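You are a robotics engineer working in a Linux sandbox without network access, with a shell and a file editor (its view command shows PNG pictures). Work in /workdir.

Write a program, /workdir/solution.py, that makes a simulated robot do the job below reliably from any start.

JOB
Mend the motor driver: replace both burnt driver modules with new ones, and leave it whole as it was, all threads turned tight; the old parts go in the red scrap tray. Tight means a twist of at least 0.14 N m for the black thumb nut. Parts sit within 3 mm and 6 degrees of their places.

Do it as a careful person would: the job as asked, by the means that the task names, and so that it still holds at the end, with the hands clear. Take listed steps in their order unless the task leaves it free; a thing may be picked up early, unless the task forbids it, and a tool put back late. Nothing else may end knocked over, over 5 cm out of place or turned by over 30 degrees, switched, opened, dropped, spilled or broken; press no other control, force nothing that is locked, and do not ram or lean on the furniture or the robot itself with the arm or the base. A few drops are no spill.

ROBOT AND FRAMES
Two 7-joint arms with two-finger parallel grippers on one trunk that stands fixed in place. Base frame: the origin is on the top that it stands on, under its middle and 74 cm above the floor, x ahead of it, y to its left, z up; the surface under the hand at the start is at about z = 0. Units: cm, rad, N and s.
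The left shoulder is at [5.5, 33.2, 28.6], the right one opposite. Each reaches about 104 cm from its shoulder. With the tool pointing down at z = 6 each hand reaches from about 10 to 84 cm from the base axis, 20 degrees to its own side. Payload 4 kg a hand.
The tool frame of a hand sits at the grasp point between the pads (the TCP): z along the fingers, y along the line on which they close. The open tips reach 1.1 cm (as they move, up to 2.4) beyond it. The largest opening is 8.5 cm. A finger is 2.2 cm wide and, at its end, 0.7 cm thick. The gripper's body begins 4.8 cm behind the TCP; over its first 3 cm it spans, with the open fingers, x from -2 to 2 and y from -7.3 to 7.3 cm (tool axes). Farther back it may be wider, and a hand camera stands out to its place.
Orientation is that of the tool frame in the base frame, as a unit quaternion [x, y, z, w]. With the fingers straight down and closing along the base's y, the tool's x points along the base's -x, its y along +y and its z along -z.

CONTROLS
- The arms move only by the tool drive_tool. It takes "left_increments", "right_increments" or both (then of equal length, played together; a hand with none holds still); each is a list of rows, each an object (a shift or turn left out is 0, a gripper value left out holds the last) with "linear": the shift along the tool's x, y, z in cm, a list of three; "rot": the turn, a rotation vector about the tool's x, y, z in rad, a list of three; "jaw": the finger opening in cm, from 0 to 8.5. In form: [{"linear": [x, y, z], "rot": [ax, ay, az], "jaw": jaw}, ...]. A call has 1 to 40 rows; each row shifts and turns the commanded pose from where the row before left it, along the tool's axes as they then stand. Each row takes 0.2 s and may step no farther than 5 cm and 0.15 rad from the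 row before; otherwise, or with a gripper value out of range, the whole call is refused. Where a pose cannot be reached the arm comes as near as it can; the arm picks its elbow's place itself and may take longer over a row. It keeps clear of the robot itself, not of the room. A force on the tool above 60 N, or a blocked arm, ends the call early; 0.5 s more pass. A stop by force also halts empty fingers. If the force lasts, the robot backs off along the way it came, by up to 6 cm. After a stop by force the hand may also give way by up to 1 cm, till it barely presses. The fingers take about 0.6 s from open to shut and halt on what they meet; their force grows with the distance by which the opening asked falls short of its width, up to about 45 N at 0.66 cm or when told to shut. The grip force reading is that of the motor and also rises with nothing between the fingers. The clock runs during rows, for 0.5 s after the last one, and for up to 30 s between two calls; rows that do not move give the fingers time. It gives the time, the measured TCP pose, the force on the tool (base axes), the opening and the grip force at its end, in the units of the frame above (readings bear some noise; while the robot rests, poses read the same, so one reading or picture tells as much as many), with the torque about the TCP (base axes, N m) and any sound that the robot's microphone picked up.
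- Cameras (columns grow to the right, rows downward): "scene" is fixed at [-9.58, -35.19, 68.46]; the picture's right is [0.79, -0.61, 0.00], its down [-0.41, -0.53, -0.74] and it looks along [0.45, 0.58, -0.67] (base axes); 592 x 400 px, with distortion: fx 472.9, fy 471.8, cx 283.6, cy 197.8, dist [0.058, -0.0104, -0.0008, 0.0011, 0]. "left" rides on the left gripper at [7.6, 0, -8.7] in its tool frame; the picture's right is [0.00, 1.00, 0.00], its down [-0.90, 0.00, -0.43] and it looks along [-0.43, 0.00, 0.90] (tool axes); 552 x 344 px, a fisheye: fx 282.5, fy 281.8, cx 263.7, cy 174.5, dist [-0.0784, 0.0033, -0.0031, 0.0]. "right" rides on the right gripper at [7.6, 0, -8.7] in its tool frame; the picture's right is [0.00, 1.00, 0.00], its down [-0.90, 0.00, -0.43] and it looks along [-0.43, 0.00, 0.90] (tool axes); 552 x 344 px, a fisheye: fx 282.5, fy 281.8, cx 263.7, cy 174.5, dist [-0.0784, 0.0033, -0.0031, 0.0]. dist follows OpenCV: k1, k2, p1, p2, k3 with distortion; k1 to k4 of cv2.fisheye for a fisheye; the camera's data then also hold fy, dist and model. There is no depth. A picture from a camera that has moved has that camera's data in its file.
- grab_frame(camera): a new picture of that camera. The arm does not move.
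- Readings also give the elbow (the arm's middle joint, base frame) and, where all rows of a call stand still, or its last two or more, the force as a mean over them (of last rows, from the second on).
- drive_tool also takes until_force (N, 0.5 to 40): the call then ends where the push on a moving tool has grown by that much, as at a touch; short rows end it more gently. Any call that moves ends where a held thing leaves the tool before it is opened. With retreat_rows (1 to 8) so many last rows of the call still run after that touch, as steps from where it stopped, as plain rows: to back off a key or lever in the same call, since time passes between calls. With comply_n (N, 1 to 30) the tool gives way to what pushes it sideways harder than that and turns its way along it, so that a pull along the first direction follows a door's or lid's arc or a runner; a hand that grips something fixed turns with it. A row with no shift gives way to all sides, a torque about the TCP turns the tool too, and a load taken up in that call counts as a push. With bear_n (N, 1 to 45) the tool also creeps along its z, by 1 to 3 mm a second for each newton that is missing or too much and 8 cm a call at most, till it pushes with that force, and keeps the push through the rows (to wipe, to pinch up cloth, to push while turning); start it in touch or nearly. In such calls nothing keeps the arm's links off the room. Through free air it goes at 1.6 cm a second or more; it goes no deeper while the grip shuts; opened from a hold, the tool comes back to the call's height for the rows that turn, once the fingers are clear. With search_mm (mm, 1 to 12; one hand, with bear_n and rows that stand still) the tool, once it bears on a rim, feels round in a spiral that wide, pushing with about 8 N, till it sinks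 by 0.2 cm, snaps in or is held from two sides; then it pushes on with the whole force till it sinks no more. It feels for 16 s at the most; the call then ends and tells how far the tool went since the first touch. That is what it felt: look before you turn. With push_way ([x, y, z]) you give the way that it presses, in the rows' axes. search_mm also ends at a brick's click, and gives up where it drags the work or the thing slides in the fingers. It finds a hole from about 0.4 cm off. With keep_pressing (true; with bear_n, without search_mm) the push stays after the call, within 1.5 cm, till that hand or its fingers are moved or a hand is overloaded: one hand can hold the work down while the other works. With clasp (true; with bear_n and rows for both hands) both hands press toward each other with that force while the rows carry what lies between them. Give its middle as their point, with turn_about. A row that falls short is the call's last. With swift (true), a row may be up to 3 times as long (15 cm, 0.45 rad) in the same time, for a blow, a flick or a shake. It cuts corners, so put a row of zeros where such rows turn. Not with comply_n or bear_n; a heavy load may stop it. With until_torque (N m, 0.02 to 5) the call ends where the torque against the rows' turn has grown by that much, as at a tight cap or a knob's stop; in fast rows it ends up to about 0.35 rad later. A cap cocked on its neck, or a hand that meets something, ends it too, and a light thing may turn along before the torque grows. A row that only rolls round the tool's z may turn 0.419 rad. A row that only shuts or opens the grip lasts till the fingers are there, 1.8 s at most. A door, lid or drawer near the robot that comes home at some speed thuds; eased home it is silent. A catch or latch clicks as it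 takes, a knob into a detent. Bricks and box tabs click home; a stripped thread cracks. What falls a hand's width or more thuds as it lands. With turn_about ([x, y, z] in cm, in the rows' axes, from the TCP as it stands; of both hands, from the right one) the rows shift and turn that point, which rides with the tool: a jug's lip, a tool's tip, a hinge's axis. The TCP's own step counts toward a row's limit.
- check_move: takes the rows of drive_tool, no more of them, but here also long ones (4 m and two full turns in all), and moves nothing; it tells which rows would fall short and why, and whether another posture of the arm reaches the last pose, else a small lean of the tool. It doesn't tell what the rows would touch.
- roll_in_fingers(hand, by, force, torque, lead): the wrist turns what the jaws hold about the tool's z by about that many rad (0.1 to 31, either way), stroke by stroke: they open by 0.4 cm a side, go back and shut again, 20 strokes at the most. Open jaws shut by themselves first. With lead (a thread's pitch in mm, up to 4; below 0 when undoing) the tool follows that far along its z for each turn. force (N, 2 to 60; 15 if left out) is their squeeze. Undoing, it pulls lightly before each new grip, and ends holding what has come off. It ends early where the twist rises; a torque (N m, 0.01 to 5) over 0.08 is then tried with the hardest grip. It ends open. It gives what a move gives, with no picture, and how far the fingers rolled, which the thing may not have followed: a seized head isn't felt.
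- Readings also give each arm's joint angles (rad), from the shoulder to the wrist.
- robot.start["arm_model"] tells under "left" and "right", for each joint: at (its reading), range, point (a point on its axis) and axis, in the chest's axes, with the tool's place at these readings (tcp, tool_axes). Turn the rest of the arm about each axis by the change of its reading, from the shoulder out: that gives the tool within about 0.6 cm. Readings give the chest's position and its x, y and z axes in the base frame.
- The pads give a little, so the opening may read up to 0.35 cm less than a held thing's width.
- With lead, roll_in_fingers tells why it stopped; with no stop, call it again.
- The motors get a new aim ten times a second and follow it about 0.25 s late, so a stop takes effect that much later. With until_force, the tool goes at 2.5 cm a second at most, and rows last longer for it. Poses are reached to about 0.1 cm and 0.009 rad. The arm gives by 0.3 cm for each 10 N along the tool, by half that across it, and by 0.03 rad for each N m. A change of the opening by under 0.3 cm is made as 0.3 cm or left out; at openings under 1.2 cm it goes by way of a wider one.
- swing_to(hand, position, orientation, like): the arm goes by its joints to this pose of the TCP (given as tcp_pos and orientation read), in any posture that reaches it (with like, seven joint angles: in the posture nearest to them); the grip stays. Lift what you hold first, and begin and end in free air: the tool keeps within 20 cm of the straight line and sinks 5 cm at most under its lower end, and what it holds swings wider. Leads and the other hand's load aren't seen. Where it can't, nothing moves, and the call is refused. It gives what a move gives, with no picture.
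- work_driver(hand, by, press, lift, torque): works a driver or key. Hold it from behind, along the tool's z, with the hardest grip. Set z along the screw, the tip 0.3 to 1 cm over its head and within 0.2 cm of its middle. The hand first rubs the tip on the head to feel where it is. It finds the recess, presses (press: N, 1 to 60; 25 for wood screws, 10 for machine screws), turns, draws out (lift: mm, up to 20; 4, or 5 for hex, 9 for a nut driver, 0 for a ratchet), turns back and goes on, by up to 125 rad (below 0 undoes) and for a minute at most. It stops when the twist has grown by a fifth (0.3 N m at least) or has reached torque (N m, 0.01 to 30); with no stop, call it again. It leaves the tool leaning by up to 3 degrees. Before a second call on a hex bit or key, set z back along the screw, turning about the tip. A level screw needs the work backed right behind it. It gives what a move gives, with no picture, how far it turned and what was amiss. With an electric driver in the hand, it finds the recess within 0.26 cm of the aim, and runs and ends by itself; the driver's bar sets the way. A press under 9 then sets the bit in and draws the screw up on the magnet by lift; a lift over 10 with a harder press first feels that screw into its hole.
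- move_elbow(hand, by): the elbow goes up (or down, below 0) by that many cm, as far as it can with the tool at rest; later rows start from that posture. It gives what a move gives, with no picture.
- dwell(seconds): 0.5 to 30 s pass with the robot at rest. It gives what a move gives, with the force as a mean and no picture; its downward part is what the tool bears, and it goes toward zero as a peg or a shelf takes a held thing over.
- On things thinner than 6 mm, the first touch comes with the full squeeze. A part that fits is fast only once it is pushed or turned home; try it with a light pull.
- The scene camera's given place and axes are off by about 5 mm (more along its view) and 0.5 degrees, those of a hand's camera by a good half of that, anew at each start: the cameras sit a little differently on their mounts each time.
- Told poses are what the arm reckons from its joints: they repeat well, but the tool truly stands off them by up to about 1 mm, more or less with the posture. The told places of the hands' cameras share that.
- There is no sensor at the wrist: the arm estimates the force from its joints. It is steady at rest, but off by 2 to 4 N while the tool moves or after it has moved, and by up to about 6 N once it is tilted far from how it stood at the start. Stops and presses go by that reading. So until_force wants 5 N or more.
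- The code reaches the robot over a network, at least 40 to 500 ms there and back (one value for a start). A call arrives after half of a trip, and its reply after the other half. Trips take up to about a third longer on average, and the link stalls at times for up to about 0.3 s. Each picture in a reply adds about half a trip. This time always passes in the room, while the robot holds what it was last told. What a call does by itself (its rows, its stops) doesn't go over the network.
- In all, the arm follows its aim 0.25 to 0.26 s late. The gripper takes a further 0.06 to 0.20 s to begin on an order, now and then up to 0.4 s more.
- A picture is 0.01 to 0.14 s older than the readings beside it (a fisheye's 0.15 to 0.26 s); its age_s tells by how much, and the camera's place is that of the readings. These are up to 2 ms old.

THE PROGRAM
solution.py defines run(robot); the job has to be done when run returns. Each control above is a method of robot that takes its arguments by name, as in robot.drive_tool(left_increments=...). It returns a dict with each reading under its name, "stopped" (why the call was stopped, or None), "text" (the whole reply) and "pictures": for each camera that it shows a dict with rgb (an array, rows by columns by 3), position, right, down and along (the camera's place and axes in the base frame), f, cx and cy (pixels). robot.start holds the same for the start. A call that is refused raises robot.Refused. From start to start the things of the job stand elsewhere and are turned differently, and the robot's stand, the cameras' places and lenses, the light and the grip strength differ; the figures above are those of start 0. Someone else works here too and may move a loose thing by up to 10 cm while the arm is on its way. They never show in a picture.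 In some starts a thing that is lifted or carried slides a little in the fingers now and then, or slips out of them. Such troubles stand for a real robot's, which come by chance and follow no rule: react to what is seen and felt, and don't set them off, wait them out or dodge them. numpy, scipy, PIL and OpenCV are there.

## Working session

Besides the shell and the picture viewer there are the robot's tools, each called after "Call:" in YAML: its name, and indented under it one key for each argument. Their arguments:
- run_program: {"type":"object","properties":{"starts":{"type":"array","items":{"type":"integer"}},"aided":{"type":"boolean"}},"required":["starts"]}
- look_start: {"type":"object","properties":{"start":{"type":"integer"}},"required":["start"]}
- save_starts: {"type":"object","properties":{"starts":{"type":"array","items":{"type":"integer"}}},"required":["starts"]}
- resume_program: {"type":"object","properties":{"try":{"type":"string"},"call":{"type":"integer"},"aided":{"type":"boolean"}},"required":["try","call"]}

Start 0 reads:
t: 0.0
left_tcp_pos: [40.18, 36.64, 29.45]
left_orientation: [-0.002, 1.0, 0.0, 0.0]
left_ft_force: [0.0, 0.0, 0.0]
left_ft_torque: [0.0, -0.01, -0.02]
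left_grip_width: 8.53
left_grip_force: 0.0
left_joint angles: [-1.15, 0.522, -1.559, 1.759, 0.531, 1.401, 2.635]
left_elbow: [13.19, 52.09, 65.4]
right_tcp_pos: [37.46, -2.86, 29.61]
right_orientation: [-0.001, 1.0, 0.0, 0.0]
right_ft_force: [0.0, 0.2, -0.2]
right_ft_torque: [0.0, 0.0, 0.01]
right_grip_width: 8.53
right_grip_force: 0.0
right_joint angles: [0.696, 0.323, -0.089, 1.506, 0.03, 1.314, 2.354]
right_elbow: [16.48, -24.9, 68.5]
chest position: [-0.01, -0.01, 28.6]
chest axes: [[1.0, 0.0004, 0.0], [-0.0004, 1.0, 0.0], [0.0, 0.0, 1.0]]
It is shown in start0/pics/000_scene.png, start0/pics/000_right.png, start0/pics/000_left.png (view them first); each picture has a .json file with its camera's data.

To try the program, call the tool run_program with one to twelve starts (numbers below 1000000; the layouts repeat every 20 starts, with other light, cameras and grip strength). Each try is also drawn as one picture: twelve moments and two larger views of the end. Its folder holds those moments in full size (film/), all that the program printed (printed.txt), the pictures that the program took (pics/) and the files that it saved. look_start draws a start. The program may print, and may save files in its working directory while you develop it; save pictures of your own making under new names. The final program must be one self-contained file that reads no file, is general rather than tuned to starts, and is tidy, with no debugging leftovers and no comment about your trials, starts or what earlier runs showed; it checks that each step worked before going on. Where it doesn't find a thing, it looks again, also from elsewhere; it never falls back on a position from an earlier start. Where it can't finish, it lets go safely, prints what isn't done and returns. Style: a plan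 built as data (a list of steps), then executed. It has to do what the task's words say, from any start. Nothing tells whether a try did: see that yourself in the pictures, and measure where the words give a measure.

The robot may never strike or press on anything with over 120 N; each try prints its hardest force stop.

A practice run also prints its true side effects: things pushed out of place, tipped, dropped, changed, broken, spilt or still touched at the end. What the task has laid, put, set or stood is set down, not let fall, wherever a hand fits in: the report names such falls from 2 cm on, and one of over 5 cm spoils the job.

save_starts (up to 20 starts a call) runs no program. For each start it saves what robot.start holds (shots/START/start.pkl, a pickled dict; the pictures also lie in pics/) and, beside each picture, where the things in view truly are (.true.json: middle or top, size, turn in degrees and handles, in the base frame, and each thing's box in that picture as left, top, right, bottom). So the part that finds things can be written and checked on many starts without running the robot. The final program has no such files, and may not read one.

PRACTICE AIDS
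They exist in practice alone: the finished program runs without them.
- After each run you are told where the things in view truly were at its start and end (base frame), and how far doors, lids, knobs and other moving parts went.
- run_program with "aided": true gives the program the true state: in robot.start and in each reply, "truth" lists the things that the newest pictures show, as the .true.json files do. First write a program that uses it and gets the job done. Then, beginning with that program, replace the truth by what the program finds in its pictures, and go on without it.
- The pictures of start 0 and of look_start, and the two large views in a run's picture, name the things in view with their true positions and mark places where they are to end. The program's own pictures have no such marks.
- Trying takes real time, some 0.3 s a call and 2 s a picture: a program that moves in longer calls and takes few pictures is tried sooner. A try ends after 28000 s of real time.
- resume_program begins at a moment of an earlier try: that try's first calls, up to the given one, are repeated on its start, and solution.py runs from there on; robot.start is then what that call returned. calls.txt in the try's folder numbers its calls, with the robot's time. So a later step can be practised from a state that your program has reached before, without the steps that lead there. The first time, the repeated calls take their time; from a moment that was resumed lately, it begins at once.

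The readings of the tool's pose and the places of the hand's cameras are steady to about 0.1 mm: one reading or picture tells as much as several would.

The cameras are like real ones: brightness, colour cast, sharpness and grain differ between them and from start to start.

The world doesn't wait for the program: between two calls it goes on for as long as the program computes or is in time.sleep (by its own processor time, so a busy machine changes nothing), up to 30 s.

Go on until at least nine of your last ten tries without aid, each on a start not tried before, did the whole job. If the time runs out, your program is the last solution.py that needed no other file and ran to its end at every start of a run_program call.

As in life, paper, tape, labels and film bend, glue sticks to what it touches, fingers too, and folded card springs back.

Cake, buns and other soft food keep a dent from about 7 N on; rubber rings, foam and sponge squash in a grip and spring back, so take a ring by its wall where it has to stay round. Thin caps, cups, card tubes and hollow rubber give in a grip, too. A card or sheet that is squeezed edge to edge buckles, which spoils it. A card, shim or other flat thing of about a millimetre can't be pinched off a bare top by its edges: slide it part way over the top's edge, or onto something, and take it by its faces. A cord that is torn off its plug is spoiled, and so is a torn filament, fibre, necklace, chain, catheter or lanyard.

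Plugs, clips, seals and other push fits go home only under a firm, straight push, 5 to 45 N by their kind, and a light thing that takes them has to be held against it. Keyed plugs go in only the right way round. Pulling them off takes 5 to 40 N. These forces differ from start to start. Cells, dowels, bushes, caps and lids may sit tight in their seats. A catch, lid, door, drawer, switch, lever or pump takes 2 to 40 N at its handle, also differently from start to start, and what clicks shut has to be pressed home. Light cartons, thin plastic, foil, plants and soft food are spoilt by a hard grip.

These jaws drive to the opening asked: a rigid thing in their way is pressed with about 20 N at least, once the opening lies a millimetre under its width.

```bash
cd /workdir; ls -laR . | head -50; cat start0/pics/*.json; nproc; free -g; python3 -V; python3 -c "import cv2, scipy, numpy; print(cv2.__version__, scipy.__version__, numpy.__version__)"; pip list 2>/dev/null
```

```text
.:
total 16
drwxr-xr-x  4 agent agent 4096 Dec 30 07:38 .
drwxr-xr-x 22 root  root  4096 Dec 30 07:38 ..
drwxr-xr-x  2 agent agent 4096 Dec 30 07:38 pics
drwxr-xr-x  3 agent agent 4096 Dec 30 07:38 start0

./pics:
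total 8
drwxr-xr-x 2 agent agent 4096 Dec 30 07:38 .
drwxr-xr-x 4 agent agent 4096 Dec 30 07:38 ..

./start0:
total 12
drwxr-xr-x 3 agent agent 4096 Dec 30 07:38 .
drwxr-xr-x 4 agent agent 4096 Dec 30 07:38 ..
drwxr-xr-x 2 agent agent 4096 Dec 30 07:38 pics

./start0/pics:
total 936
drwxr-xr-x 2 agent agent   4096 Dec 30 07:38 .
drwxr-xr-x 3 agent agent   4096 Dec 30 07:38 ..
-rw-r--r-- 1 agent agent    265 Jan  1  1970 000_left.json
-rw-r--r-- 1 agent agent 293360 Jan  1  1970 000_left.png
-rw-r--r-- 1 agent agent    265 Jan  1  1970 000_right.json
-rw-r--r-- 1 agent agent 301855 Jan  1  1970 000_right.png
-rw-r--r-- 1 agent agent    274 Jan  1  1970 000_scene.json
-rw-r--r-- 1 agent agent 339391 Jan  1  1970 000_scene.png
{"position": [32.49, 36.58, 38.11], "right": [-0.0025, 1.0, 0.0005], "down": [0.9023, 0.002, 0.4313], "along": [0.4313, 0.0015, -0.9023], "f": 282.5, "cx": 263.7, "cy": 174.5, "fy": 281.8, "dist": [-0.0784, 0.0033, -0.0031, 0.0], "model": "fisheye", "age_s": 0.225}{"position": [29.78, -2.9, 38.24], "right": [-0.0007, 1.0, 0.0003], "down": [0.9029, 0.0006, 0.4299], "along": [0.4299, 0.0006, -0.9029], "f": 282.5, "cx": 263.7, "cy": 174.5, "fy": 281.8, "dist": [-0.0784, 0.0033, -0.0031, 0.0], "model": "fisheye", "age_s": 0.184}{"position": [-9.58, -35.19, 68.46], "right": [0.7914, -0.6112, 0.0], "down": [-0.4119, -0.5334, -0.7388], "along": [0.4516, 0.5847, -0.6739], "f": 472.9, "cx": 283.6, "cy": 197.8, "fy": 471.8, "dist": [0.058, -0.0104, -0.0008, 0.0011, 0], "model": "radial", "age_s": 0.029}2
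               total        used        free      shared  buff/cache   available
Mem:               3           0           3           0           0           3
Swap:              0           0           0
Python 3.13.15
4.12.0 1.16.1 2.3.5
```

View /workdir/start0/pics/000_scene.png

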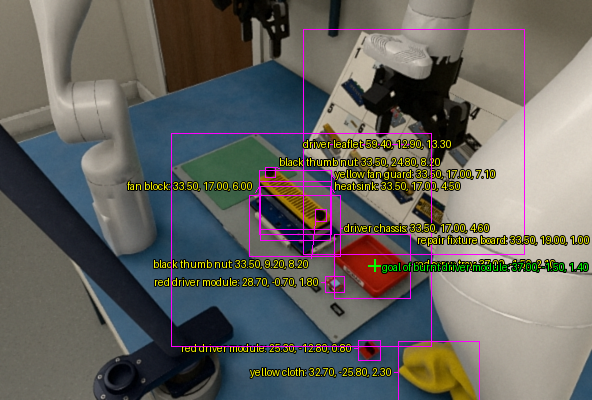

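View /workdir/start0/pics/000_right.png

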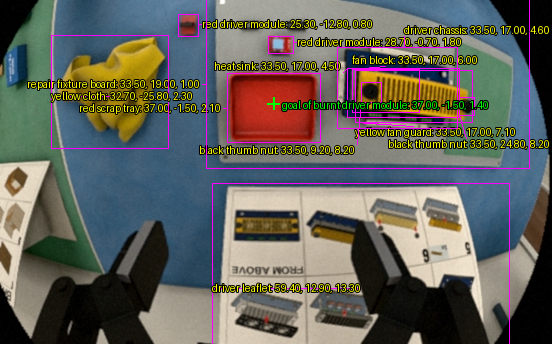

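View /workdir/start0/pics/000_left.png

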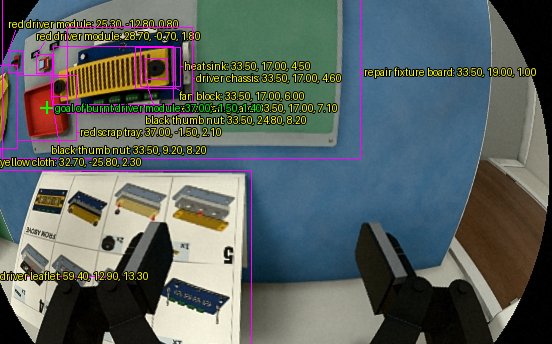

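Call:
save_starts:
  starts: [0,1,2,3,4,5,6,7,8,9,10,11,12,13,14,15,16,17,18,19]

```text
shots/0: start.pkl, pics/000_scene.true.json, pics/000_right.true.json, pics/000_left.true.json
shots/1: start.pkl, pics/000_scene.true.json, pics/000_right.true.json, pics/000_left.true.json
shots/2: start.pkl, pics/000_scene.true.json, pics/000_right.true.json, pics/000_left.true.json
shots/3: start.pkl, pics/000_scene.true.json, pics/000_right.true.json, pics/000_left.true.json
shots/4: start.pkl, pics/000_scene.true.json, pics/000_right.true.json, pics/000_left.true.json
shots/5: start.pkl, pics/000_scene.true.json, pics/000_right.true.json, pics/000_left.true.json
shots/6: start.pkl, pics/000_scene.true.json, pics/000_right.true.json, pics/000_left.true.json
shots/7: start.pkl, pics/000_scene.true.json, pics/000_right.true.json, pics/000_left.true.json
shots/8: start.pkl, pics/000_scene.true.json, pics/000_right.true.json, pics/000_left.true.json
shots/9: start.pkl, pics/000_scene.true.json, pics/000_right.true.json, pics/000_left.true.json
shots/10: start.pkl, pics/000_scene.true.json, pics/000_right.true.json, pics/000_left.true.json
shots/11: start.pkl, pics/000_scene.true.json, pics/000_right.true.json, pics/000_left.true.json
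shots/12: start.pkl, pics/000_scene.true.json, pics/000_right.true.json, pics/000_left.true.json
shots/13: start.pkl, pics/000_scene.true.json, pics/000_right.true.json, pics/000_left.true.json
shots/14: start.pkl, pics/000_scene.true.json, pics/000_right.true.json, pics/000_left.true.json
shots/15: start.pkl, pics/000_scene.true.json, pics/000_right.true.json, pics/000_left.true.json
shots/16: start.pkl, pics/000_scene.true.json, pics/000_right.true.json, pics/000_left.true.json
shots/17: start.pkl, pics/000_scene.true.json, pics/000_right.true.json, pics/000_left.true.json
shots/18: start.pkl, pics/000_scene.true.json, pics/000_right.true.json, pics/000_left.true.json
shots/19: start.pkl, pics/000_scene.true.json, pics/000_right.true.json, pics/000_left.true.json
```

```bash
cd /workdir; ls -R shots/0; cat shots/0/pics/000_scene.true.json; echo; cat shots/0/pics/000_right.true.json; echo; python3 -c "
import pickle
d=pickle.load(open('shots/0/start.pkl','rb'))
for k,v in d.items():
    if k=='pictures':
        for c,p in v.items(): print(c,{a:(b if a!='rgb' else b.shape) for a,b in p.items()})
    else: print(k,':',v)
"
```

```text
shots/0:
pics
start.pkl

shots/0/pics:
000_left.json
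000_left.png
000_left.true.json
000_right.json
000_right.png
000_right.true.json
000_scene.json
000_scene.png
000_scene.true.json
{"time_s": 0.0, "things": [{"name": "heat sink", "centre": [33.5, 17.0, 4.5], "size": [17.2, 4.4, 1.8], "yaw": -90.0, "tilt": 0, "foot_top_z": [3.6, 5.4], "box": [260, 186, 330, 240]}, {"name": "fan block", "centre": [33.5, 17.0, 6.0], "size": [17.2, 4.4, 1.2], "yaw": -90.0, "tilt": 0, "foot_top_z": [5.4, 6.6], "box": [259, 181, 331, 234]}, {"name": "yellow fan guard", "centre": [33.5, 17.0, 7.1], "size": [17.2, 4.4, 0.9], "yaw": -90.0, "tilt": 0, "foot_top_z": [6.6, 7.5], "box": [259, 170, 331, 229]}, {"name": "red driver module", "centre": [28.7, -0.7, 1.8], "size": [2.1, 2.8, 1.7], "yaw": 178.0, "tilt": 0, "foot_top_z": [1.0, 2.7], "box": [325, 276, 344, 292]}, {"name": "red driver module", "centre": [25.3, -12.8, 0.8], "size": [2.1, 2.8, 1.7], "yaw": 86.0, "tilt": 180, "foot_top_z": [0.0, 1.7], "box": [358, 340, 380, 360]}, {"name": "black thumb nut", "centre": [33.5, 24.8, 8.2], "size": [1.9, 1.9, 1.4], "yaw": -90.0, "tilt": 0, "foot_top_z": [7.5, 8.9], "box": [265, 167, 275, 177]}, {"name": "black thumb nut", "centre": [33.5, 9.2, 8.2], "size": [1.9, 1.9, 1.4], "yaw": -90.0, "tilt": 0, "foot_top_z": [7.5, 8.9], "box": [315, 209, 326, 221]}, {"name": "red scrap tray", "top": [37.0, -1.5, 1.4], "size": [10.4, 8.4], "yaw": -90.0}, {"name": "red scrap tray", "centre": [37.0, -1.5, 2.1], "size": [11.0, 9.0, 2.2], "yaw": -90.0, "tilt": 0, "foot_top_z": [1.0, 3.2], "box": [334, 234, 410, 298]}, {"name": "driver leaflet", "centre": [59.4, 12.9, 13.3], "size": [42.0, 19.3, 26.5], "yaw": -90.0, "tilt": 0, "foot_top_z": [0.0, 26.5], "box": [303, 29, 524, 254]}, {"name": "repair fixture board", "centre": [33.5, 19.0, 1.0], "size": [56.0, 24.0, 2.0],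 "yaw": -90.0, "tilt": 0, "foot_top_z": [0.0, 2.0], "box": [171, 133, 431, 346]}, {"name": "driver chassis", "centre": [33.5, 17.0, 4.6], "size": [18.0, 9.6, 7.3], "yaw": -90.0, "tilt": 0, "foot_top_z": [1.0, 8.3], "box": [249, 195, 340, 256]}, {"name": "yellow cloth", "centre": [32.7, -25.8, 2.3], "corners": [[26.9, -31.1, 2.7], [31.9, -34.6, 3.0], [41.7, -23.6, 0.9], [29.7, -16.2, 1.0]], "top_z": 6.6, "own_corners": [[42.0, -24.8, 0.1], [38.1, -31.1, 0.1], [27.2, -29.9, 0.1], [29.7, -16.2, 1.0]], "lies_open": 0.22, "box": [398, 341, 479, 405]}]}
{"time_s": 0.0, "things": [{"name": "heat sink", "centre": [33.5, 17.0, 4.5], "size": [17.2, 4.4, 1.8], "yaw": -90.0, "tilt": 0, "foot_top_z": [3.6, 5.4], "box": [347, 68, 459, 117]}, {"name": "fan block", "centre": [33.5, 17.0, 6.0], "size": [17.2, 4.4, 1.2], "yaw": -90.0, "tilt": 0, "foot_top_z": [5.4, 6.6], "box": [352, 69, 419, 112]}, {"name": "yellow fan guard", "centre": [33.5, 17.0, 7.1], "size": [17.2, 4.4, 0.9], "yaw": -90.0, "tilt": 0, "foot_top_z": [6.6, 7.5], "box": [355, 70, 472, 122]}, {"name": "red driver module", "centre": [28.7, -0.7, 1.8], "size": [2.1, 2.8, 1.7], "yaw": 178.0, "tilt": 0, "foot_top_z": [1.0, 2.7], "box": [268, 36, 293, 53]}, {"name": "red driver module", "centre": [25.3, -12.8, 0.8], "size": [2.1, 2.8, 1.7], "yaw": 86.0, "tilt": 180, "foot_top_z": [0.0, 1.7], "box": [178, 14, 198, 36]}, {"name": "black thumb nut", "centre": [33.5, 24.8, 8.2], "size": [1.9, 1.9, 1.4], "yaw": -90.0, "tilt": 0, "foot_top_z": [7.5, 8.9], "box": [459, 97, 474, 115]}, {"name": "black thumb nut", "centre": [33.5, 9.2, 8.2], "size": [1.9, 1.9, 1.4], "yaw": -90.0, "tilt": 0, "foot_top_z": [7.5, 8.9], "box": [361, 82, 381, 102]}, {"name": "red scrap tray", "top": [37.0, -1.5, 1.4], "size": [10.4, 8.4], "yaw": -90.0}, {"name":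 "red scrap tray", "centre": [37.0, -1.5, 2.1], "size": [11.0, 9.0, 2.2], "yaw": -90.0, "tilt": 0, "foot_top_z": [1.0, 3.2], "box": [227, 73, 320, 142]}, {"name": "driver leaflet", "centre": [59.4, 12.9, 13.3], "size": [42.0, 19.3, 26.5], "yaw": -90.0, "tilt": 0, "foot_top_z": [0.0, 26.5], "box": [212, 183, 509, 390]}, {"name": "repair fixture board", "centre": [33.5, 19.0, 1.0], "size": [56.0, 24.0, 2.0], "yaw": -90.0, "tilt": 0, "foot_top_z": [0.0, 2.0], "box": [206, -3, 529, 168]}, {"name": "driver chassis", "centre": [33.5, 17.0, 4.6], "size": [18.0, 9.6, 7.3], "yaw": -90.0, "tilt": 0, "foot_top_z": [1.0, 8.3], "box": [337, 47, 457, 128]}, {"name": "yellow cloth", "centre": [32.7, -25.8, 2.3], "corners": [[26.9, -31.1, 2.7], [31.9, -34.6, 3.0], [41.7, -23.6, 0.9], [29.7, -16.2, 1.0]], "top_z": 6.6, "own_corners": [[42.0, -24.8, 0.1], [38.1, -31.1, 0.1], [27.2, -29.9, 0.1], [29.7, -16.2, 1.0]], "lies_open": 0.22, "box": [51, 35, 168, 148]}]}
stopped : None
text : t: 0.0
left_tcp_pos: [40.18, 36.64, 29.45]
left_orientation: [-0.002, 1.0, 0.0, 0.0]
left_ft_force: [0.0, 0.0, 0.0]
left_ft_torque: [0.0, -0.01, -0.02]
left_grip_width: 8.53
left_grip_force: 0.0
left_joint angles: [-1.15, 0.522, -1.559, 1.759, 0.531, 1.401, 2.635]
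left_elbow: [13.19, 52.09, 65.4]
right_tcp_pos: [37.46, -2.86, 29.61]
right_orientation: [-0.001, 1.0, 0.0, 0.0]
right_ft_force: [0.0, 0.2, -0.2]
right_ft_torque: [0.0, 0.0, 0.01]
right_grip_width: 8.53
right_grip_force: 0.0
right_joint angles: [0.696, 0.323, -0.089, 1.506, 0.03, 1.314, 2.354]
right_elbow: [16.48, -24.9, 68.5]
chest position: [-0.01, -0.01, 28.6]
chest axes: [[1.0, 0.0004, 0.0], [-0.0004, 1.0, 0.0], [0.0, 0.0, 1.0]]
t : 0.0
left_tcp_pos : [40.18, 36.64, 29.45]
left_orientation : [-0.002, 1.0, 0.0, 0.0]
left_ft_force : [0.0, 0.0, 0.0]
left_ft_torque : [0.0, -0.01, -0.02]
left_grip_width : 8.53
left_grip_force : 0.0
left_joint angles : [-1.15, 0.522, -1.559, 1.759, 0.531, 1.401, 2.635]
left_elbow : [13.19, 52.09, 65.4]
right_tcp_pos : [37.46, -2.86, 29.61]
right_orientation : [-0.001, 1.0, 0.0, 0.0]
right_ft_force : [0.0, 0.2, -0.2]
right_ft_torque : [0.0, 0.0, 0.01]
right_grip_width : 8.53
right_grip_force : 0.0
right_joint angles : [0.696, 0.323, -0.089, 1.506, 0.03, 1.314, 2.354]
right_elbow : [16.48, -24.9, 68.5]
chest position : [-0.01, -0.01, 28.6]
chest axes : [[1.0, 0.0004, 0.0], [-0.0004, 1.0, 0.0], [0.0, 0.0, 1.0]]
scene {'position': array([ -9.58, -35.19,  68.46]), 'right': array([ 0.7914, -0.6112,  0.    ]), 'down': array([-0.4119, -0.5334, -0.7388]), 'along': array([ 0.4516,  0.5847, -0.6739]), 'f': 472.9, 'cx': 283.6, 'cy': 197.8, 'fy': 471.8, 'dist': array([ 0.058 , -0.0104, -0.0008,  0.0011,  0.    ]), 'model': 'radial', 'age_s': 0.029, 'rgb': (400, 592, 3)}
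right {'position': array([29.78, -2.9 , 38.24]), 'right': array([-7.e-04,  1.e+00,  3.e-04]), 'down': array([9.029e-01, 6.000e-04, 4.299e-01]), 'along': array([ 4.299e-01,  6.000e-04, -9.029e-01]), 'f': 282.5, 'cx': 263.7, 'cy': 174.5, 'fy': 281.8, 'dist': array([-0.0784,  0.0033, -0.0031,  0.    ]), 'model': 'fisheye', 'age_s': 0.184, 'rgb': (344, 552, 3)}
left {'position': array([32.49, 36.58, 38.11]), 'right': array([-2.5e-03,  1.0e+00,  5.0e-04]), 'down': array([0.9023, 0.002 , 0.4313]), 'along': array([ 0.4313,  0.0015, -0.9023]), 'f': 282.5, 'cx': 263.7, 'cy': 174.5, 'fy': 281.8, 'dist': array([-0.0784,  0.0033, -0.0031,  0.    ]), 'model': 'fisheye', 'age_s': 0.225, 'rgb': (344, 552, 3)}
arm_model : {'left': {'at': [-1.15087, 0.5215, -1.5584, 1.75964, 0.53075, 1.4008, 2.63492], 'range': [[-3.05433, 3.05433], [-2.19911, 2.19911], [-3.05433, 3.05433], [0.03491, 2.53073], [-3.05433, 3.05433], [-2.04204, 2.04204], [-3.05433, 3.05433]], 'point': [[6.0, 33.0, -12.83], [5.51, 33.22, 0.0], [9.2, 43.05, 18.24], [13.25, 52.11, 36.8], [31.02, 41.68, 33.6], [40.16, 36.62, 31.81], [40.16, 36.61, 15.07]], 'axis': [[0.0, 0.0, -1.0], [-0.9131, 0.4076, 0.0], [0.2031, 0.4549, 0.8671], [0.3422, 0.7967, -0.4982], [0.863, -0.4762, -0.1688], [0.4833, 0.8755, 0.0009], [0.0007, 0.0006, -1.0]], 'slides': [False, False, False, False, False, False, False], 'tcp': [40.17, 36.62, 0.86], 'tool_axes': [[-1.0, -0.0023, -0.0007], [-0.0023, 1.0, 0.0006], [0.0007, 0.0006, -1.0]]}, 'right': {'at': [0.69551, 0.32201, -0.08988, 1.50604, 0.0288, 1.31493, 2.3541], 'range': [[-3.05433, 3.05433], [-2.19911, 2.19911], [-3.05433, 3.05433], [0.03491, 2.53073], [-3.05433, 3.05433], [-2.04204, 2.04204], [-3.05433, 3.05433]], 'point': [[6.0, -33.0, -12.83], [6.34, -33.41, 0.0], [11.87, -29.63, 19.96], [16.53, -24.91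, 39.93], [30.3, -10.16, 34.67], [37.51, -2.88, 31.99], [37.49, -2.87, 15.24]], 'axis': [[0.0, 0.0, 1.0], [-0.6408, 0.7677, 0.0], [-0.243, -0.2029, -0.9486], [-0.7036, 0.71, 0.0284], [-0.6821, -0.686, 0.2533], [-0.7091, 0.7052, 0.0005], [0.0005, -0.0003, 1.0]], 'slides': [False, False, False, False, False, False, False], 'tcp': [37.48, -2.86, 1.04], 'tool_axes': [[-1.0, -0.0007, 0.0005], [-0.0007, 1.0, 0.0003], [-0.0005, 0.0003, -1.0]]}}
```

```bash
cd /workdir; mkdir -p tmp; python3 -c "
import json,glob
for s in range(20):
    seen={}
    for c in ['scene','right','left']:
        for t in json.load(open(f'shots/{s}/pics/000_{c}.true.json'))['things']:
            if 'centre' in t:
                seen[(t['name'],tuple(t['centre']))]=t
    print('--',s)
    out=[]
    for (n,c),t in seen.items():
        if n in('heat sink','fan block','yellow fan guard'): continue
        out.append(f\"{n}{c} y{t.get('yaw')} t{t.get('tilt')}\" + (f\" sz{t.get('size')}\" if n not in ('black thumb nut',) else ''))
    print('; '.join(out))
"
python3 -c "
import cv2,numpy as np
ims=[cv2.imread(f'/workdir/shots/{s}/pics/000_scene.png') for s in range(20)]
for k in range(2):
    a=ims[k*9:k*9+9]
    cv2.imwrite(f'/workdir/tmp/scenes{k}.png',np.vstack([np.hstack(a[i*3:i*3+3]) for i in range(3)]))
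"
```

```text
-- 0
red driver module(28.7, -0.7, 1.8) y178.0 t0 sz[2.1, 2.8, 1.7]; red driver module(25.3, -12.8, 0.8) y86.0 t180 sz[2.1, 2.8, 1.7]; black thumb nut(33.5, 24.8, 8.2) y-90.0 t0; black thumb nut(33.5, 9.2, 8.2) y-90.0 t0; red scrap tray(37.0, -1.5, 2.1) y-90.0 t0 sz[11.0, 9.0, 2.2]; driver leaflet(59.4, 12.9, 13.3) y-90.0 t0 sz[42.0, 19.3, 26.5]; repair fixture board(33.5, 19.0, 1.0) y-90.0 t0 sz[56.0, 24.0, 2.0]; driver chassis(33.5, 17.0, 4.6) y-90.0 t0 sz[18.0, 9.6, 7.3]; yellow cloth(32.7, -25.8, 2.3) yNone tNone szNone
-- 1
red driver module(14.4, -5.5, 0.8) y45.0 t0 sz[2.1, 2.8, 1.7]; red driver module(13.4, -12.8, 0.8) y147.0 t0 sz[2.1, 2.8, 1.7]; black thumb nut(28.5, 14.8, 8.2) y-90.0 t0; black thumb nut(28.5, -0.8, 8.2) y-90.0 t0; driver leaflet(52.8, 9.6, 13.3) y-93.0 t0 sz[42.0, 19.3, 26.5]; red scrap tray(30.8, -12.6, 2.1) y-61.0 t0 sz[11.0, 9.0, 2.2]; yellow cloth(27.7, -35.8, 2.3) yNone tNone szNone; driver chassis(28.5, 7.0, 4.6) y-90.0 t0 sz[18.0, 9.6, 7.3]; repair fixture board(28.5, 9.0, 1.0) y-90.0 t0 sz[56.0, 24.0, 2.0]
-- 2
red driver module(29.2, -6.6, 1.8) y137.0 t0 sz[2.1, 2.8, 1.7]; red driver module(24.4, -12.1, 1.8) y139.0 t0 sz[2.1, 2.8, 1.7]; black thumb nut(33.5, 14.8, 8.2) y-90.0 t0; black thumb nut(33.5, -0.8, 8.2) y-90.0 t0; red scrap tray(37.0, -11.5, 2.1) y-90.0 t0 sz[11.0, 9.0, 2.2]; yellow cloth(32.7, -35.8, 2.3) yNone tNone szNone; driver chassis(33.5, 7.0, 4.6) y-90.0 t0 sz[18.0, 9.6, 7.3]; driver leaflet(58.7, 11.2, 13.3) y-89.0 t0 sz[42.0, 19.3, 26.5]; repair fixture board(33.5, 9.0, 1.0) y-90.0 t0 sz[56.0, 24.0, 2.0]
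-- 3
red driver module(19.2, 3.2, 1.8) y-79.0 t0 sz[2.1, 2.8, 1.7]; red driver module(19.0, -12.3, 0.8) y-140.0 t0 sz[2.1, 2.8, 1.7]; black thumb nut(28.5, 24.8, 8.2) y-90.0 t0; black thumb nut(28.5, 9.2, 8.2) y-90.0 t0; red scrap tray(30.6, 1.8, 2.1) y180.0 t0 sz[11.0, 9.0, 2.2]; driver leaflet(54.5, 18.5, 13.3) y-86.0 t0 sz[42.0, 19.3, 26.5]; yellow cloth(27.7, -25.8, 2.3) yNone tNone szNone; driver chassis(28.5, 17.0, 4.6) y-90.0 t0 sz[18.0, 9.6, 7.3]; repair fixture board(28.5, 19.0, 1.0) y-90.0 t0 sz[56.0, 24.0, 2.0]
-- 4
red driver module(20.0, -2.7, 0.8) y160.0 t0 sz[2.1, 2.8, 1.7]; red driver module(16.9, -10.6, 0.8) y-71.0 t0 sz[2.1, 2.8, 1.7]; black thumb nut(33.5, 19.8, 8.2) y-90.0 t0; black thumb nut(33.5, 4.2, 8.2) y-90.0 t0; red scrap tray(37.0, -6.5, 2.1) y-90.0 t0 sz[11.0, 9.0, 2.2]; driver chassis(33.5, 12.0, 4.6) y-90.0 t0 sz[18.0, 9.6, 7.3]; repair fixture board(33.5, 14.0, 1.0) y-90.0 t0 sz[56.0, 24.0, 2.0]; yellow cloth(32.7, -30.8, 2.3) yNone tNone szNone; driver leaflet(58.2, 7.7, 13.3) y-90.0 t0 sz[42.0, 19.3, 26.5]
-- 5
red driver module(14.5, 4.1, 0.8) y-29.0 t0 sz[2.1, 2.8, 1.7]; red driver module(19.8, -11.1, 0.8) y148.0 t0 sz[2.1, 2.8, 1.7]; black thumb nut(28.5, 24.8, 8.2) y-90.0 t0; black thumb nut(28.5, 9.2, 8.2) y-90.0 t0; driver leaflet(55.1, 25.1, 13.3) y-86.0 t0 sz[42.0, 19.3, 26.5]; red scrap tray(30.4, -1.2, 2.1) y12.0 t0 sz[11.0, 9.0, 2.2]; driver chassis(28.5, 17.0, 4.6) y-90.0 t0 sz[18.0, 9.6, 7.3]; repair fixture board(28.5, 19.0, 1.0) y-90.0 t0 sz[56.0, 24.0, 2.0]; yellow cloth(27.7, -25.8, 2.3) yNone tNone szNone
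-- 6
red driver module(24.3, -0.9, 1.8) y47.0 t0 sz[2.1, 2.8, 1.7]; red driver module(29.9, -16.9, 0.8) y-51.0 t0 sz[2.1, 2.8, 1.7]; black thumb nut(33.5, 19.8, 8.2) y-90.0 t0; black thumb nut(33.5, 4.2, 8.2) y-90.0 t0; red scrap tray(37.0, -6.5, 2.1) y-90.0 t0 sz[11.0, 9.0, 2.2]; driver leaflet(59.0, 17.3, 13.3) y-89.0 t0 sz[42.0, 19.3, 26.5]; repair fixture board(33.5, 14.0, 1.0) y-90.0 t0 sz[56.0, 24.0, 2.0]; driver chassis(33.5, 12.0, 4.6) y-90.0 t0 sz[18.0, 9.6, 7.3]; yellow cloth(32.7, -30.8, 2.3) yNone tNone szNone
-- 7
red driver module(22.7, -4.9, 1.8) y99.0 t0 sz[2.1, 2.8, 1.7]; red driver module(22.2, -17.5, 0.8) y-17.0 t0 sz[2.1, 2.8, 1.7]; black thumb nut(33.5, 19.8, 8.2) y-90.0 t0; black thumb nut(33.5, 4.2, 8.2) y-90.0 t0; driver leaflet(58.1, 8.4, 13.3) y-88.0 t0 sz[42.0, 19.3, 26.5]; red scrap tray(35.6, -6.8, 2.1) y-17.0 t0 sz[11.0, 9.0, 2.2]; repair fixture board(33.5, 14.0, 1.0) y-90.0 t0 sz[56.0, 24.0, 2.0]; driver chassis(33.5, 12.0, 4.6) y-90.0 t0 sz[18.0, 9.6, 7.3]; yellow cloth(32.7, -30.8, 2.3) yNone tNone szNone
-- 8
red driver module(22.7, -1.5, 1.8) y103.0 t0 sz[2.1, 2.8, 1.7]; red driver module(19.2, -15.2, 0.8) y-148.0 t0 sz[2.1, 2.8, 1.7]; black thumb nut(33.5, 19.8, 8.2) y-90.0 t0; black thumb nut(33.5, 4.2, 8.2) y-90.0 t0; red scrap tray(34.8, -7.1, 2.1) y-174.0 t0 sz[11.0, 9.0, 2.2]; driver chassis(33.5, 12.0, 4.6) y-90.0 t0 sz[18.0, 9.6, 7.3]; repair fixture board(33.5, 14.0, 1.0) y-90.0 t0 sz[56.0, 24.0, 2.0]; driver leaflet(60.7, 10.4, 13.3) y-96.0 t0 sz[42.0, 19.3, 26.5]; yellow cloth(32.7, -30.8, 2.3) yNone tNone szNone
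-- 9
red driver module(13.3, -15.0, 0.8) y-76.0 t0 sz[2.1, 2.8, 1.7]; red driver module(14.6, -22.2, 0.8) y-39.0 t0 sz[2.1, 2.8, 1.7]; black thumb nut(28.5, 9.8, 8.2) y-90.0 t0; black thumb nut(28.5, -5.8, 8.2) y-90.0 t0; driver leaflet(54.7, -1.8, 13.3) y-89.0 t0 sz[42.0, 19.3, 26.5]; driver chassis(28.5, 2.0, 4.6) y-90.0 t0 sz[18.0, 9.6, 7.3]; repair fixture board(28.5, 4.0, 1.0) y-90.0 t0 sz[56.0, 24.0, 2.0]; red scrap tray(32.0, -16.5, 2.1) y-90.0 t0 sz[11.0, 9.0, 2.2]; yellow cloth(27.7, -40.8, 2.3) yNone tNone szNone
-- 10
red driver module(17.2, 2.3, 0.8) y49.0 t0 sz[2.1, 2.8, 1.7]; red driver module(22.0, -16.4, 0.8) y111.0 t0 sz[2.1, 2.8, 1.7]; black thumb nut(33.5, 19.8, 8.2) y-90.0 t0; black thumb nut(33.5, 4.2, 8.2) y-90.0 t0; red scrap tray(34.7, -5.9, 2.1) y-109.0 t0 sz[11.0, 9.0, 2.2]; driver leaflet(59.6, 7.5, 13.3) y-95.0 t0 sz[42.0, 19.3, 26.5]; repair fixture board(33.5, 14.0, 1.0) y-90.0 t0 sz[56.0, 24.0, 2.0]; driver chassis(33.5, 12.0, 4.6) y-90.0 t0 sz[18.0, 9.6, 7.3]; yellow cloth(32.7, -30.8, 2.3) yNone tNone szNone
-- 11
red driver module(20.3, -1.9, 0.8) y-46.0 t0 sz[2.1, 2.8, 1.7]; red driver module(21.9, -11.4, 1.8) y-43.0 t0 sz[2.1, 2.8, 1.7]; black thumb nut(33.5, 19.8, 8.2) y-90.0 t0; black thumb nut(33.5, 4.2, 8.2) y-90.0 t0; red scrap tray(37.0, -6.5, 2.1) y-90.0 t0 sz[11.0, 9.0, 2.2]; yellow cloth(32.7, -30.8, 2.3) yNone tNone szNone; driver chassis(33.5, 12.0, 4.6) y-90.0 t0 sz[18.0, 9.6, 7.3]; repair fixture board(33.5, 14.0, 1.0) y-90.0 t0 sz[56.0, 24.0, 2.0]; driver leaflet(58.7, 20.6, 13.3) y-92.0 t0 sz[42.0, 19.3, 26.5]
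-- 12
red driver module(21.7, -1.6, 1.8) y-90.0 t0 sz[2.1, 2.8, 1.7]; red driver module(20.2, -10.8, 0.8) y87.0 t0 sz[2.1, 2.8, 1.7]; black thumb nut(33.5, 19.8, 8.2) y-90.0 t0; black thumb nut(33.5, 4.2, 8.2) y-90.0 t0; red scrap tray(37.0, -6.5, 2.1) y-90.0 t0 sz[11.0, 9.0, 2.2]; driver leaflet(57.6, 10.4, 13.3) y-92.0 t0 sz[42.0, 19.3, 26.5]; repair fixture board(33.5, 14.0, 1.0) y-90.0 t0 sz[56.0, 24.0, 2.0]; driver chassis(33.5, 12.0, 4.6) y-90.0 t0 sz[18.0, 9.6, 7.3]; yellow cloth(32.7, -30.8, 2.3) yNone tNone szNone
-- 13
red driver module(29.5, -4.0, 1.8) y-105.0 t0 sz[2.1, 2.8, 1.7]; red driver module(25.6, -15.2, 0.8) y-168.0 t0 sz[2.1, 2.8, 1.7]; black thumb nut(33.5, 19.8, 8.2) y-90.0 t0; black thumb nut(33.5, 4.2, 8.2) y-90.0 t0; driver leaflet(60.5, 17.9, 13.3) y-85.0 t0 sz[42.0, 19.3, 26.5]; red scrap tray(37.0, -6.5, 2.1) y-90.0 t0 sz[11.0, 9.0, 2.2]; repair fixture board(33.5, 14.0, 1.0) y-90.0 t0 sz[56.0, 24.0, 2.0]; driver chassis(33.5, 12.0, 4.6) y-90.0 t0 sz[18.0, 9.6, 7.3]; yellow cloth(32.7, -30.8, 2.3) yNone tNone szNone
-- 14
red driver module(14.8, 8.8, 0.8) y160.0 t0 sz[2.1, 2.8, 1.7]; red driver module(13.8, -6.9, 0.8) y26.0 t0 sz[2.1, 2.8, 1.7]; black thumb nut(28.5, 24.8, 8.2) y-90.0 t0; black thumb nut(28.5, 9.2, 8.2) y-90.0 t0; red scrap tray(32.0, -1.5, 2.1) y-90.0 t0 sz[11.0, 9.0, 2.2]; driver leaflet(55.9, 10.4, 13.3) y-93.0 t0 sz[42.0, 19.3, 26.5]; driver chassis(28.5, 17.0, 4.6) y-90.0 t0 sz[18.0, 9.6, 7.3]; repair fixture board(28.5, 19.0, 1.0) y-90.0 t0 sz[56.0, 24.0, 2.0]; yellow cloth(27.7, -25.8, 2.3) yNone tNone szNone
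-- 15
red driver module(18.3, 0.1, 1.8) y0.0 t0 sz[2.1, 2.8, 1.7]; red driver module(11.8, -10.4, 0.8) y131.0 t0 sz[2.1, 2.8, 1.7]; black thumb nut(28.5, 19.8, 8.2) y-90.0 t0; black thumb nut(28.5, 4.2, 8.2) y-90.0 t0; driver leaflet(55.6, 14.7, 13.3) y-91.0 t0 sz[42.0, 19.3, 26.5]; red scrap tray(32.0, -6.5, 2.1) y-90.0 t0 sz[11.0, 9.0, 2.2]; repair fixture board(28.5, 14.0, 1.0) y-90.0 t0 sz[56.0, 24.0, 2.0]; driver chassis(28.5, 12.0, 4.6) y-90.0 t0 sz[18.0, 9.6, 7.3]; yellow cloth(27.7, -30.8, 2.3) yNone tNone szNone
-- 16
red driver module(21.6, -5.3, 1.8) y178.0 t0 sz[2.1, 2.8, 1.7]; red driver module(21.7, -17.4, 0.8) y-106.0 t180 sz[2.1, 2.8, 1.7]; black thumb nut(33.5, 19.8, 8.2) y-90.0 t0; black thumb nut(33.5, 4.2, 8.2) y-90.0 t0; red scrap tray(37.0, -6.5, 2.1) y-90.0 t0 sz[11.0, 9.0, 2.2]; yellow cloth(32.7, -30.8, 2.3) yNone tNone szNone; driver chassis(33.5, 12.0, 4.6) y-90.0 t0 sz[18.0, 9.6, 7.3]; repair fixture board(33.5, 14.0, 1.0) y-90.0 t0 sz[56.0, 24.0, 2.0]; driver leaflet(59.7, 7.5, 13.3) y-86.0 t0 sz[42.0, 19.3, 26.5]
-- 17
red driver module(20.2, 7.5, 0.8) y90.0 t42 sz[2.1, 2.8, 1.7]; red driver module(20.4, -2.9, 0.8) y-101.0 t42 sz[2.1, 2.8, 1.7]; black thumb nut(33.5, 24.8, 8.2) y-90.0 t0; black thumb nut(33.5, 9.2, 8.2) y-90.0 t0; red scrap tray(37.0, -1.5, 2.1) y-90.0 t0 sz[11.0, 9.0, 2.2]; driver chassis(33.5, 17.0, 4.6) y-90.0 t0 sz[18.0, 9.6, 7.3]; repair fixture board(33.5, 19.0, 1.0) y-90.0 t0 sz[56.0, 24.0, 2.0]; yellow cloth(32.7, -25.8, 2.3) yNone tNone szNone; driver leaflet(61.9, 20.5, 13.3) y-93.0 t0 sz[42.0, 19.3, 26.5]
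-- 18
red driver module(21.9, -6.0, 1.8) y175.0 t0 sz[2.1, 2.8, 1.7]; red driver module(20.0, -16.7, 0.8) y46.0 t0 sz[2.1, 2.8, 1.7]; black thumb nut(33.5, 19.8, 8.2) y-90.0 t0; black thumb nut(33.5, 4.2, 8.2) y-90.0 t0; driver leaflet(60.2, 17.4, 13.3) y-89.0 t0 sz[42.0, 19.3, 26.5]; driver chassis(33.5, 12.0, 4.6) y-90.0 t0 sz[18.0, 9.6, 7.3]; red scrap tray(39.1, -2.8, 2.1) y-180.0 t0 sz[11.0, 9.0, 2.2]; repair fixture board(33.5, 14.0, 1.0) y-90.0 t0 sz[56.0, 24.0, 2.0]; yellow cloth(32.7, -30.8, 2.3) yNone tNone szNone
-- 19
red driver module(25.2, -0.9, 1.8) y135.0 t0 sz[2.1, 2.8, 1.7]; red driver module(26.7, -11.4, 1.8) y165.0 t0 sz[2.1, 2.8, 1.7]; black thumb nut(33.5, 19.8, 8.2) y-90.0 t0; black thumb nut(33.5, 4.2, 8.2) y-90.0 t0; red scrap tray(35.6, -8.9, 2.1) y-5.0 t0 sz[11.0, 9.0, 2.2]; driver leaflet(60.9, 7.4, 13.3) y-94.0 t0 sz[42.0, 19.3, 26.5]; repair fixture board(33.5, 14.0, 1.0) y-90.0 t0 sz[56.0, 24.0, 2.0]; driver chassis(33.5, 12.0, 4.6) y-90.0 t0 sz[18.0, 9.6, 7.3]; yellow cloth(32.7, -30.8, 2.3) yNone tNone szNone
```

View /workdir/tmp/scenes0.png

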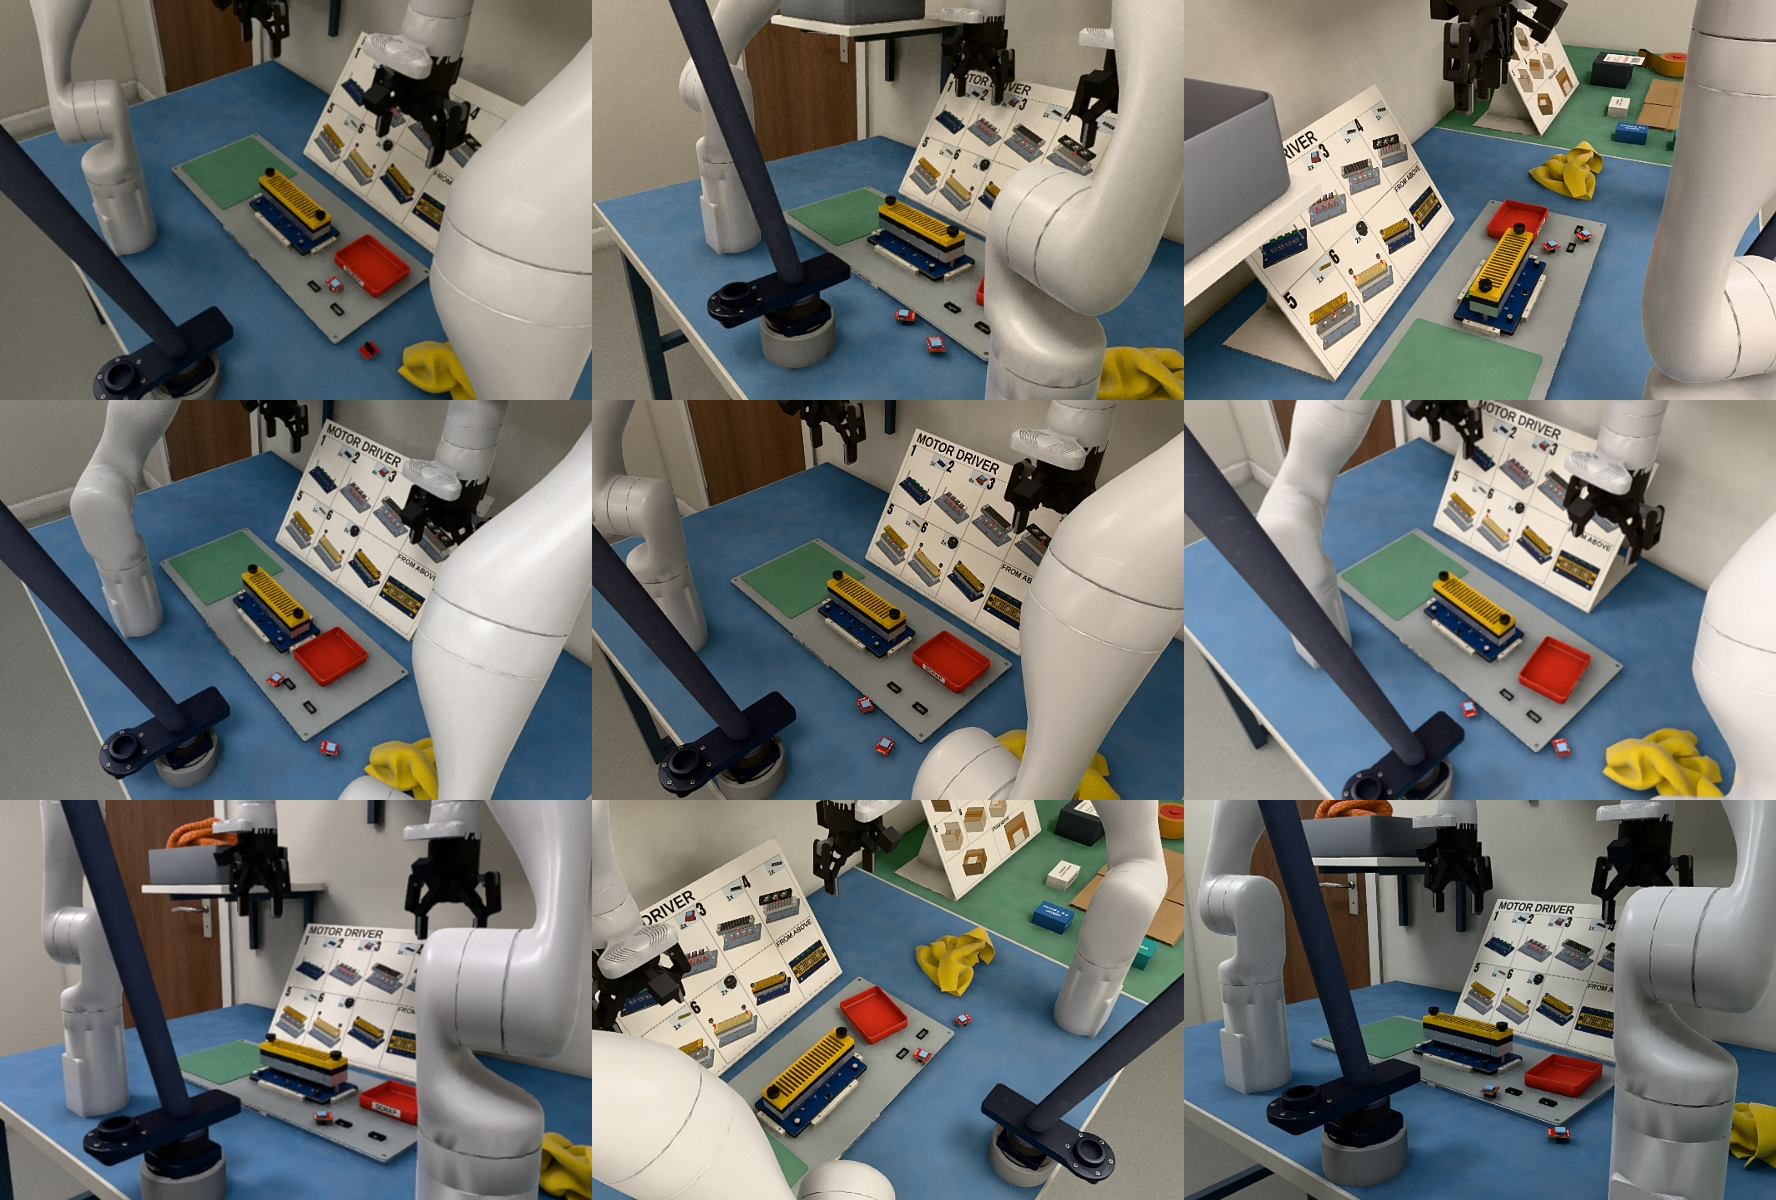

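```bash
cd /workdir; mkdir -p dev; cat > dev/base.py <<'EOF'
import numpy as np, cv2, pickle, json
from scipy.spatial.transform import Rotation as Rot

def down(yaw=0.0, pitch=0.0, roll=0.0):
    R0 = np.diag([-1.0, 1.0, -1.0])
    return Rot.from_euler('z', yaw, degrees=True).as_matrix() @ Rot.from_euler('y', pitch, degrees=True).as_matrix() @ Rot.from_euler('x', roll, degrees=True).as_matrix() @ R0

CAM = np.array([7.6, 0, -8.7]); ALONG = np.array([-0.43, 0, 0.903])

class Arm:
    def __init__(s, robot, hand):
        s.r, s.h = robot, hand
        s.last = robot.start
        s.sync()
        s.n = 0
    def sync(s):
        s.p = np.array(s.last[s.h + '_tcp_pos'], float)
        s.R = Rot.from_quat(s.last[s.h + '_orientation']).as_matrix()
    @property
    def pos(s): return np.array(s.last[s.h + '_tcp_pos'], float)
    @property
    def rot(s): return Rot.from_quat(s.last[s.h + '_orientation']).as_matrix()
    @property
    def force(s): return np.array(s.last[s.h + '_ft_force'], float)
    @property
    def width(s): return s.last[s.h + '_grip_width']
    def rows(s, p0, R0, p1, R1, step=4.0, turn=0.14, jaw=None):
        rv = Rot.from_matrix(R0.T @ R1).as_rotvec()
        n = int(max(1, np.ceil(np.linalg.norm(p1 - p0) / step), np.ceil(np.linalg.norm(rv) / turn)))
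        out = []
        for i in range(n):
            Ri = R0 @ Rot.from_rotvec(rv * i / n).as_matrix()
            row = {'linear': (Ri.T @ (p1 - p0) / n).tolist(), 'rot': (rv / n).tolist()}
            if jaw is not None: row['jaw'] = jaw
            out.append(row)
        return out
    def drive(s, rows, **kw):
        for i in range(0, len(rows), 40):
            s.last = s.r.drive_tool(**{s.h + '_increments': rows[i:i + 40]}, **kw)
            if s.last['stopped']: break
        return s.last
    def go(s, p, R=None, step=4.0, jaw=None, **kw):
        p = np.array(p, float); R = s.R if R is None else R
        res = s.drive(s.rows(s.p, s.R, p, R, step, jaw=jaw), **kw)
        s.p, s.R = p, R
        if res['stopped']:
            s.sync()
        print(f"go {np.round(p,2)} -> {s.pos} err {np.round(s.pos-p,2)} rot {np.round(np.degrees(Rot.from_matrix(s.rot@R.T).as_rotvec()),2)} F {s.force} w {s.width} g {res[s.h+'_grip_force']} t {res['t']} {res['stopped']}")
        return res
    def jaw(s, w, n=1):
        res = s.drive([{'jaw': w}] * n)
        print(f"jaw {w} -> w {s.width} g {res[s.h+'_grip_force']} F {s.force} pos {s.pos} {res['stopped']}")
        return res
    def look(s, target, R, dist, **kw):
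        return s.go(np.array(target) - R @ (CAM + ALONG * dist), R, **kw)
    def snap(s, name):
        res = s.r.grab_frame(camera=s.h)
        pic = res['pictures'][s.h]
        pic = dict(pic); pic['tcp'] = s.pos; pic['R'] = s.rot; pic['truth'] = res.get('truth'); pic['width'] = s.width
        pickle.dump(pic, open(name + '.pkl', 'wb'))
        return pic
EOF
cat > dev/e1.py <<'EOF'
def run(robot):
    print(robot.start.get('truth'))
    a = Arm(robot, 'right'); l = Arm(robot, 'left')
    l.go([35, 50, 32])
    r = a.go([33, 12, 29])
    print(r.keys()); print(r['text'])
    import os; print(os.getcwd())
    for i, (y, z) in enumerate([(23, 17), (23, 8), (13, 17), (13, 8), (3, 17), (3, 8)]):
        x = 50 + z * 0.6
        a.look([x, y, z], down(0, -30), 19)
        a.snap(f'leaf{i}')
    a.go([33, 17, 22], down())
    a.look([33.5, 17, 6], down(0, 25), 20); a.snap('top')
    a.look([33.5, 17, 4], down(0, -25), 18); a.snap('front')
    a.go([33, 17, 22], down())
    a.look([33.5, 9, 5], down(90, -20), 17); a.snap('end')
    a.go([30, 0, 20], down())
    a.look([28.7, -0.7, 2], down(0, 0), 15); a.snap('m1')
    a.look([28.7, -0.7, 2], down(90, -20), 15); a.snap('m1b')
    a.go([28, -8, 15], down())
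    a.look([25.3, -12.8, 1], down(0, 0), 15); a.snap('m2')
    a.look([25.3, -12.8, 1], down(90, -20), 15); a.snap('m2b')
EOF
cat dev/base.py dev/e1.py > solution.py
```

```text
(no output)
```

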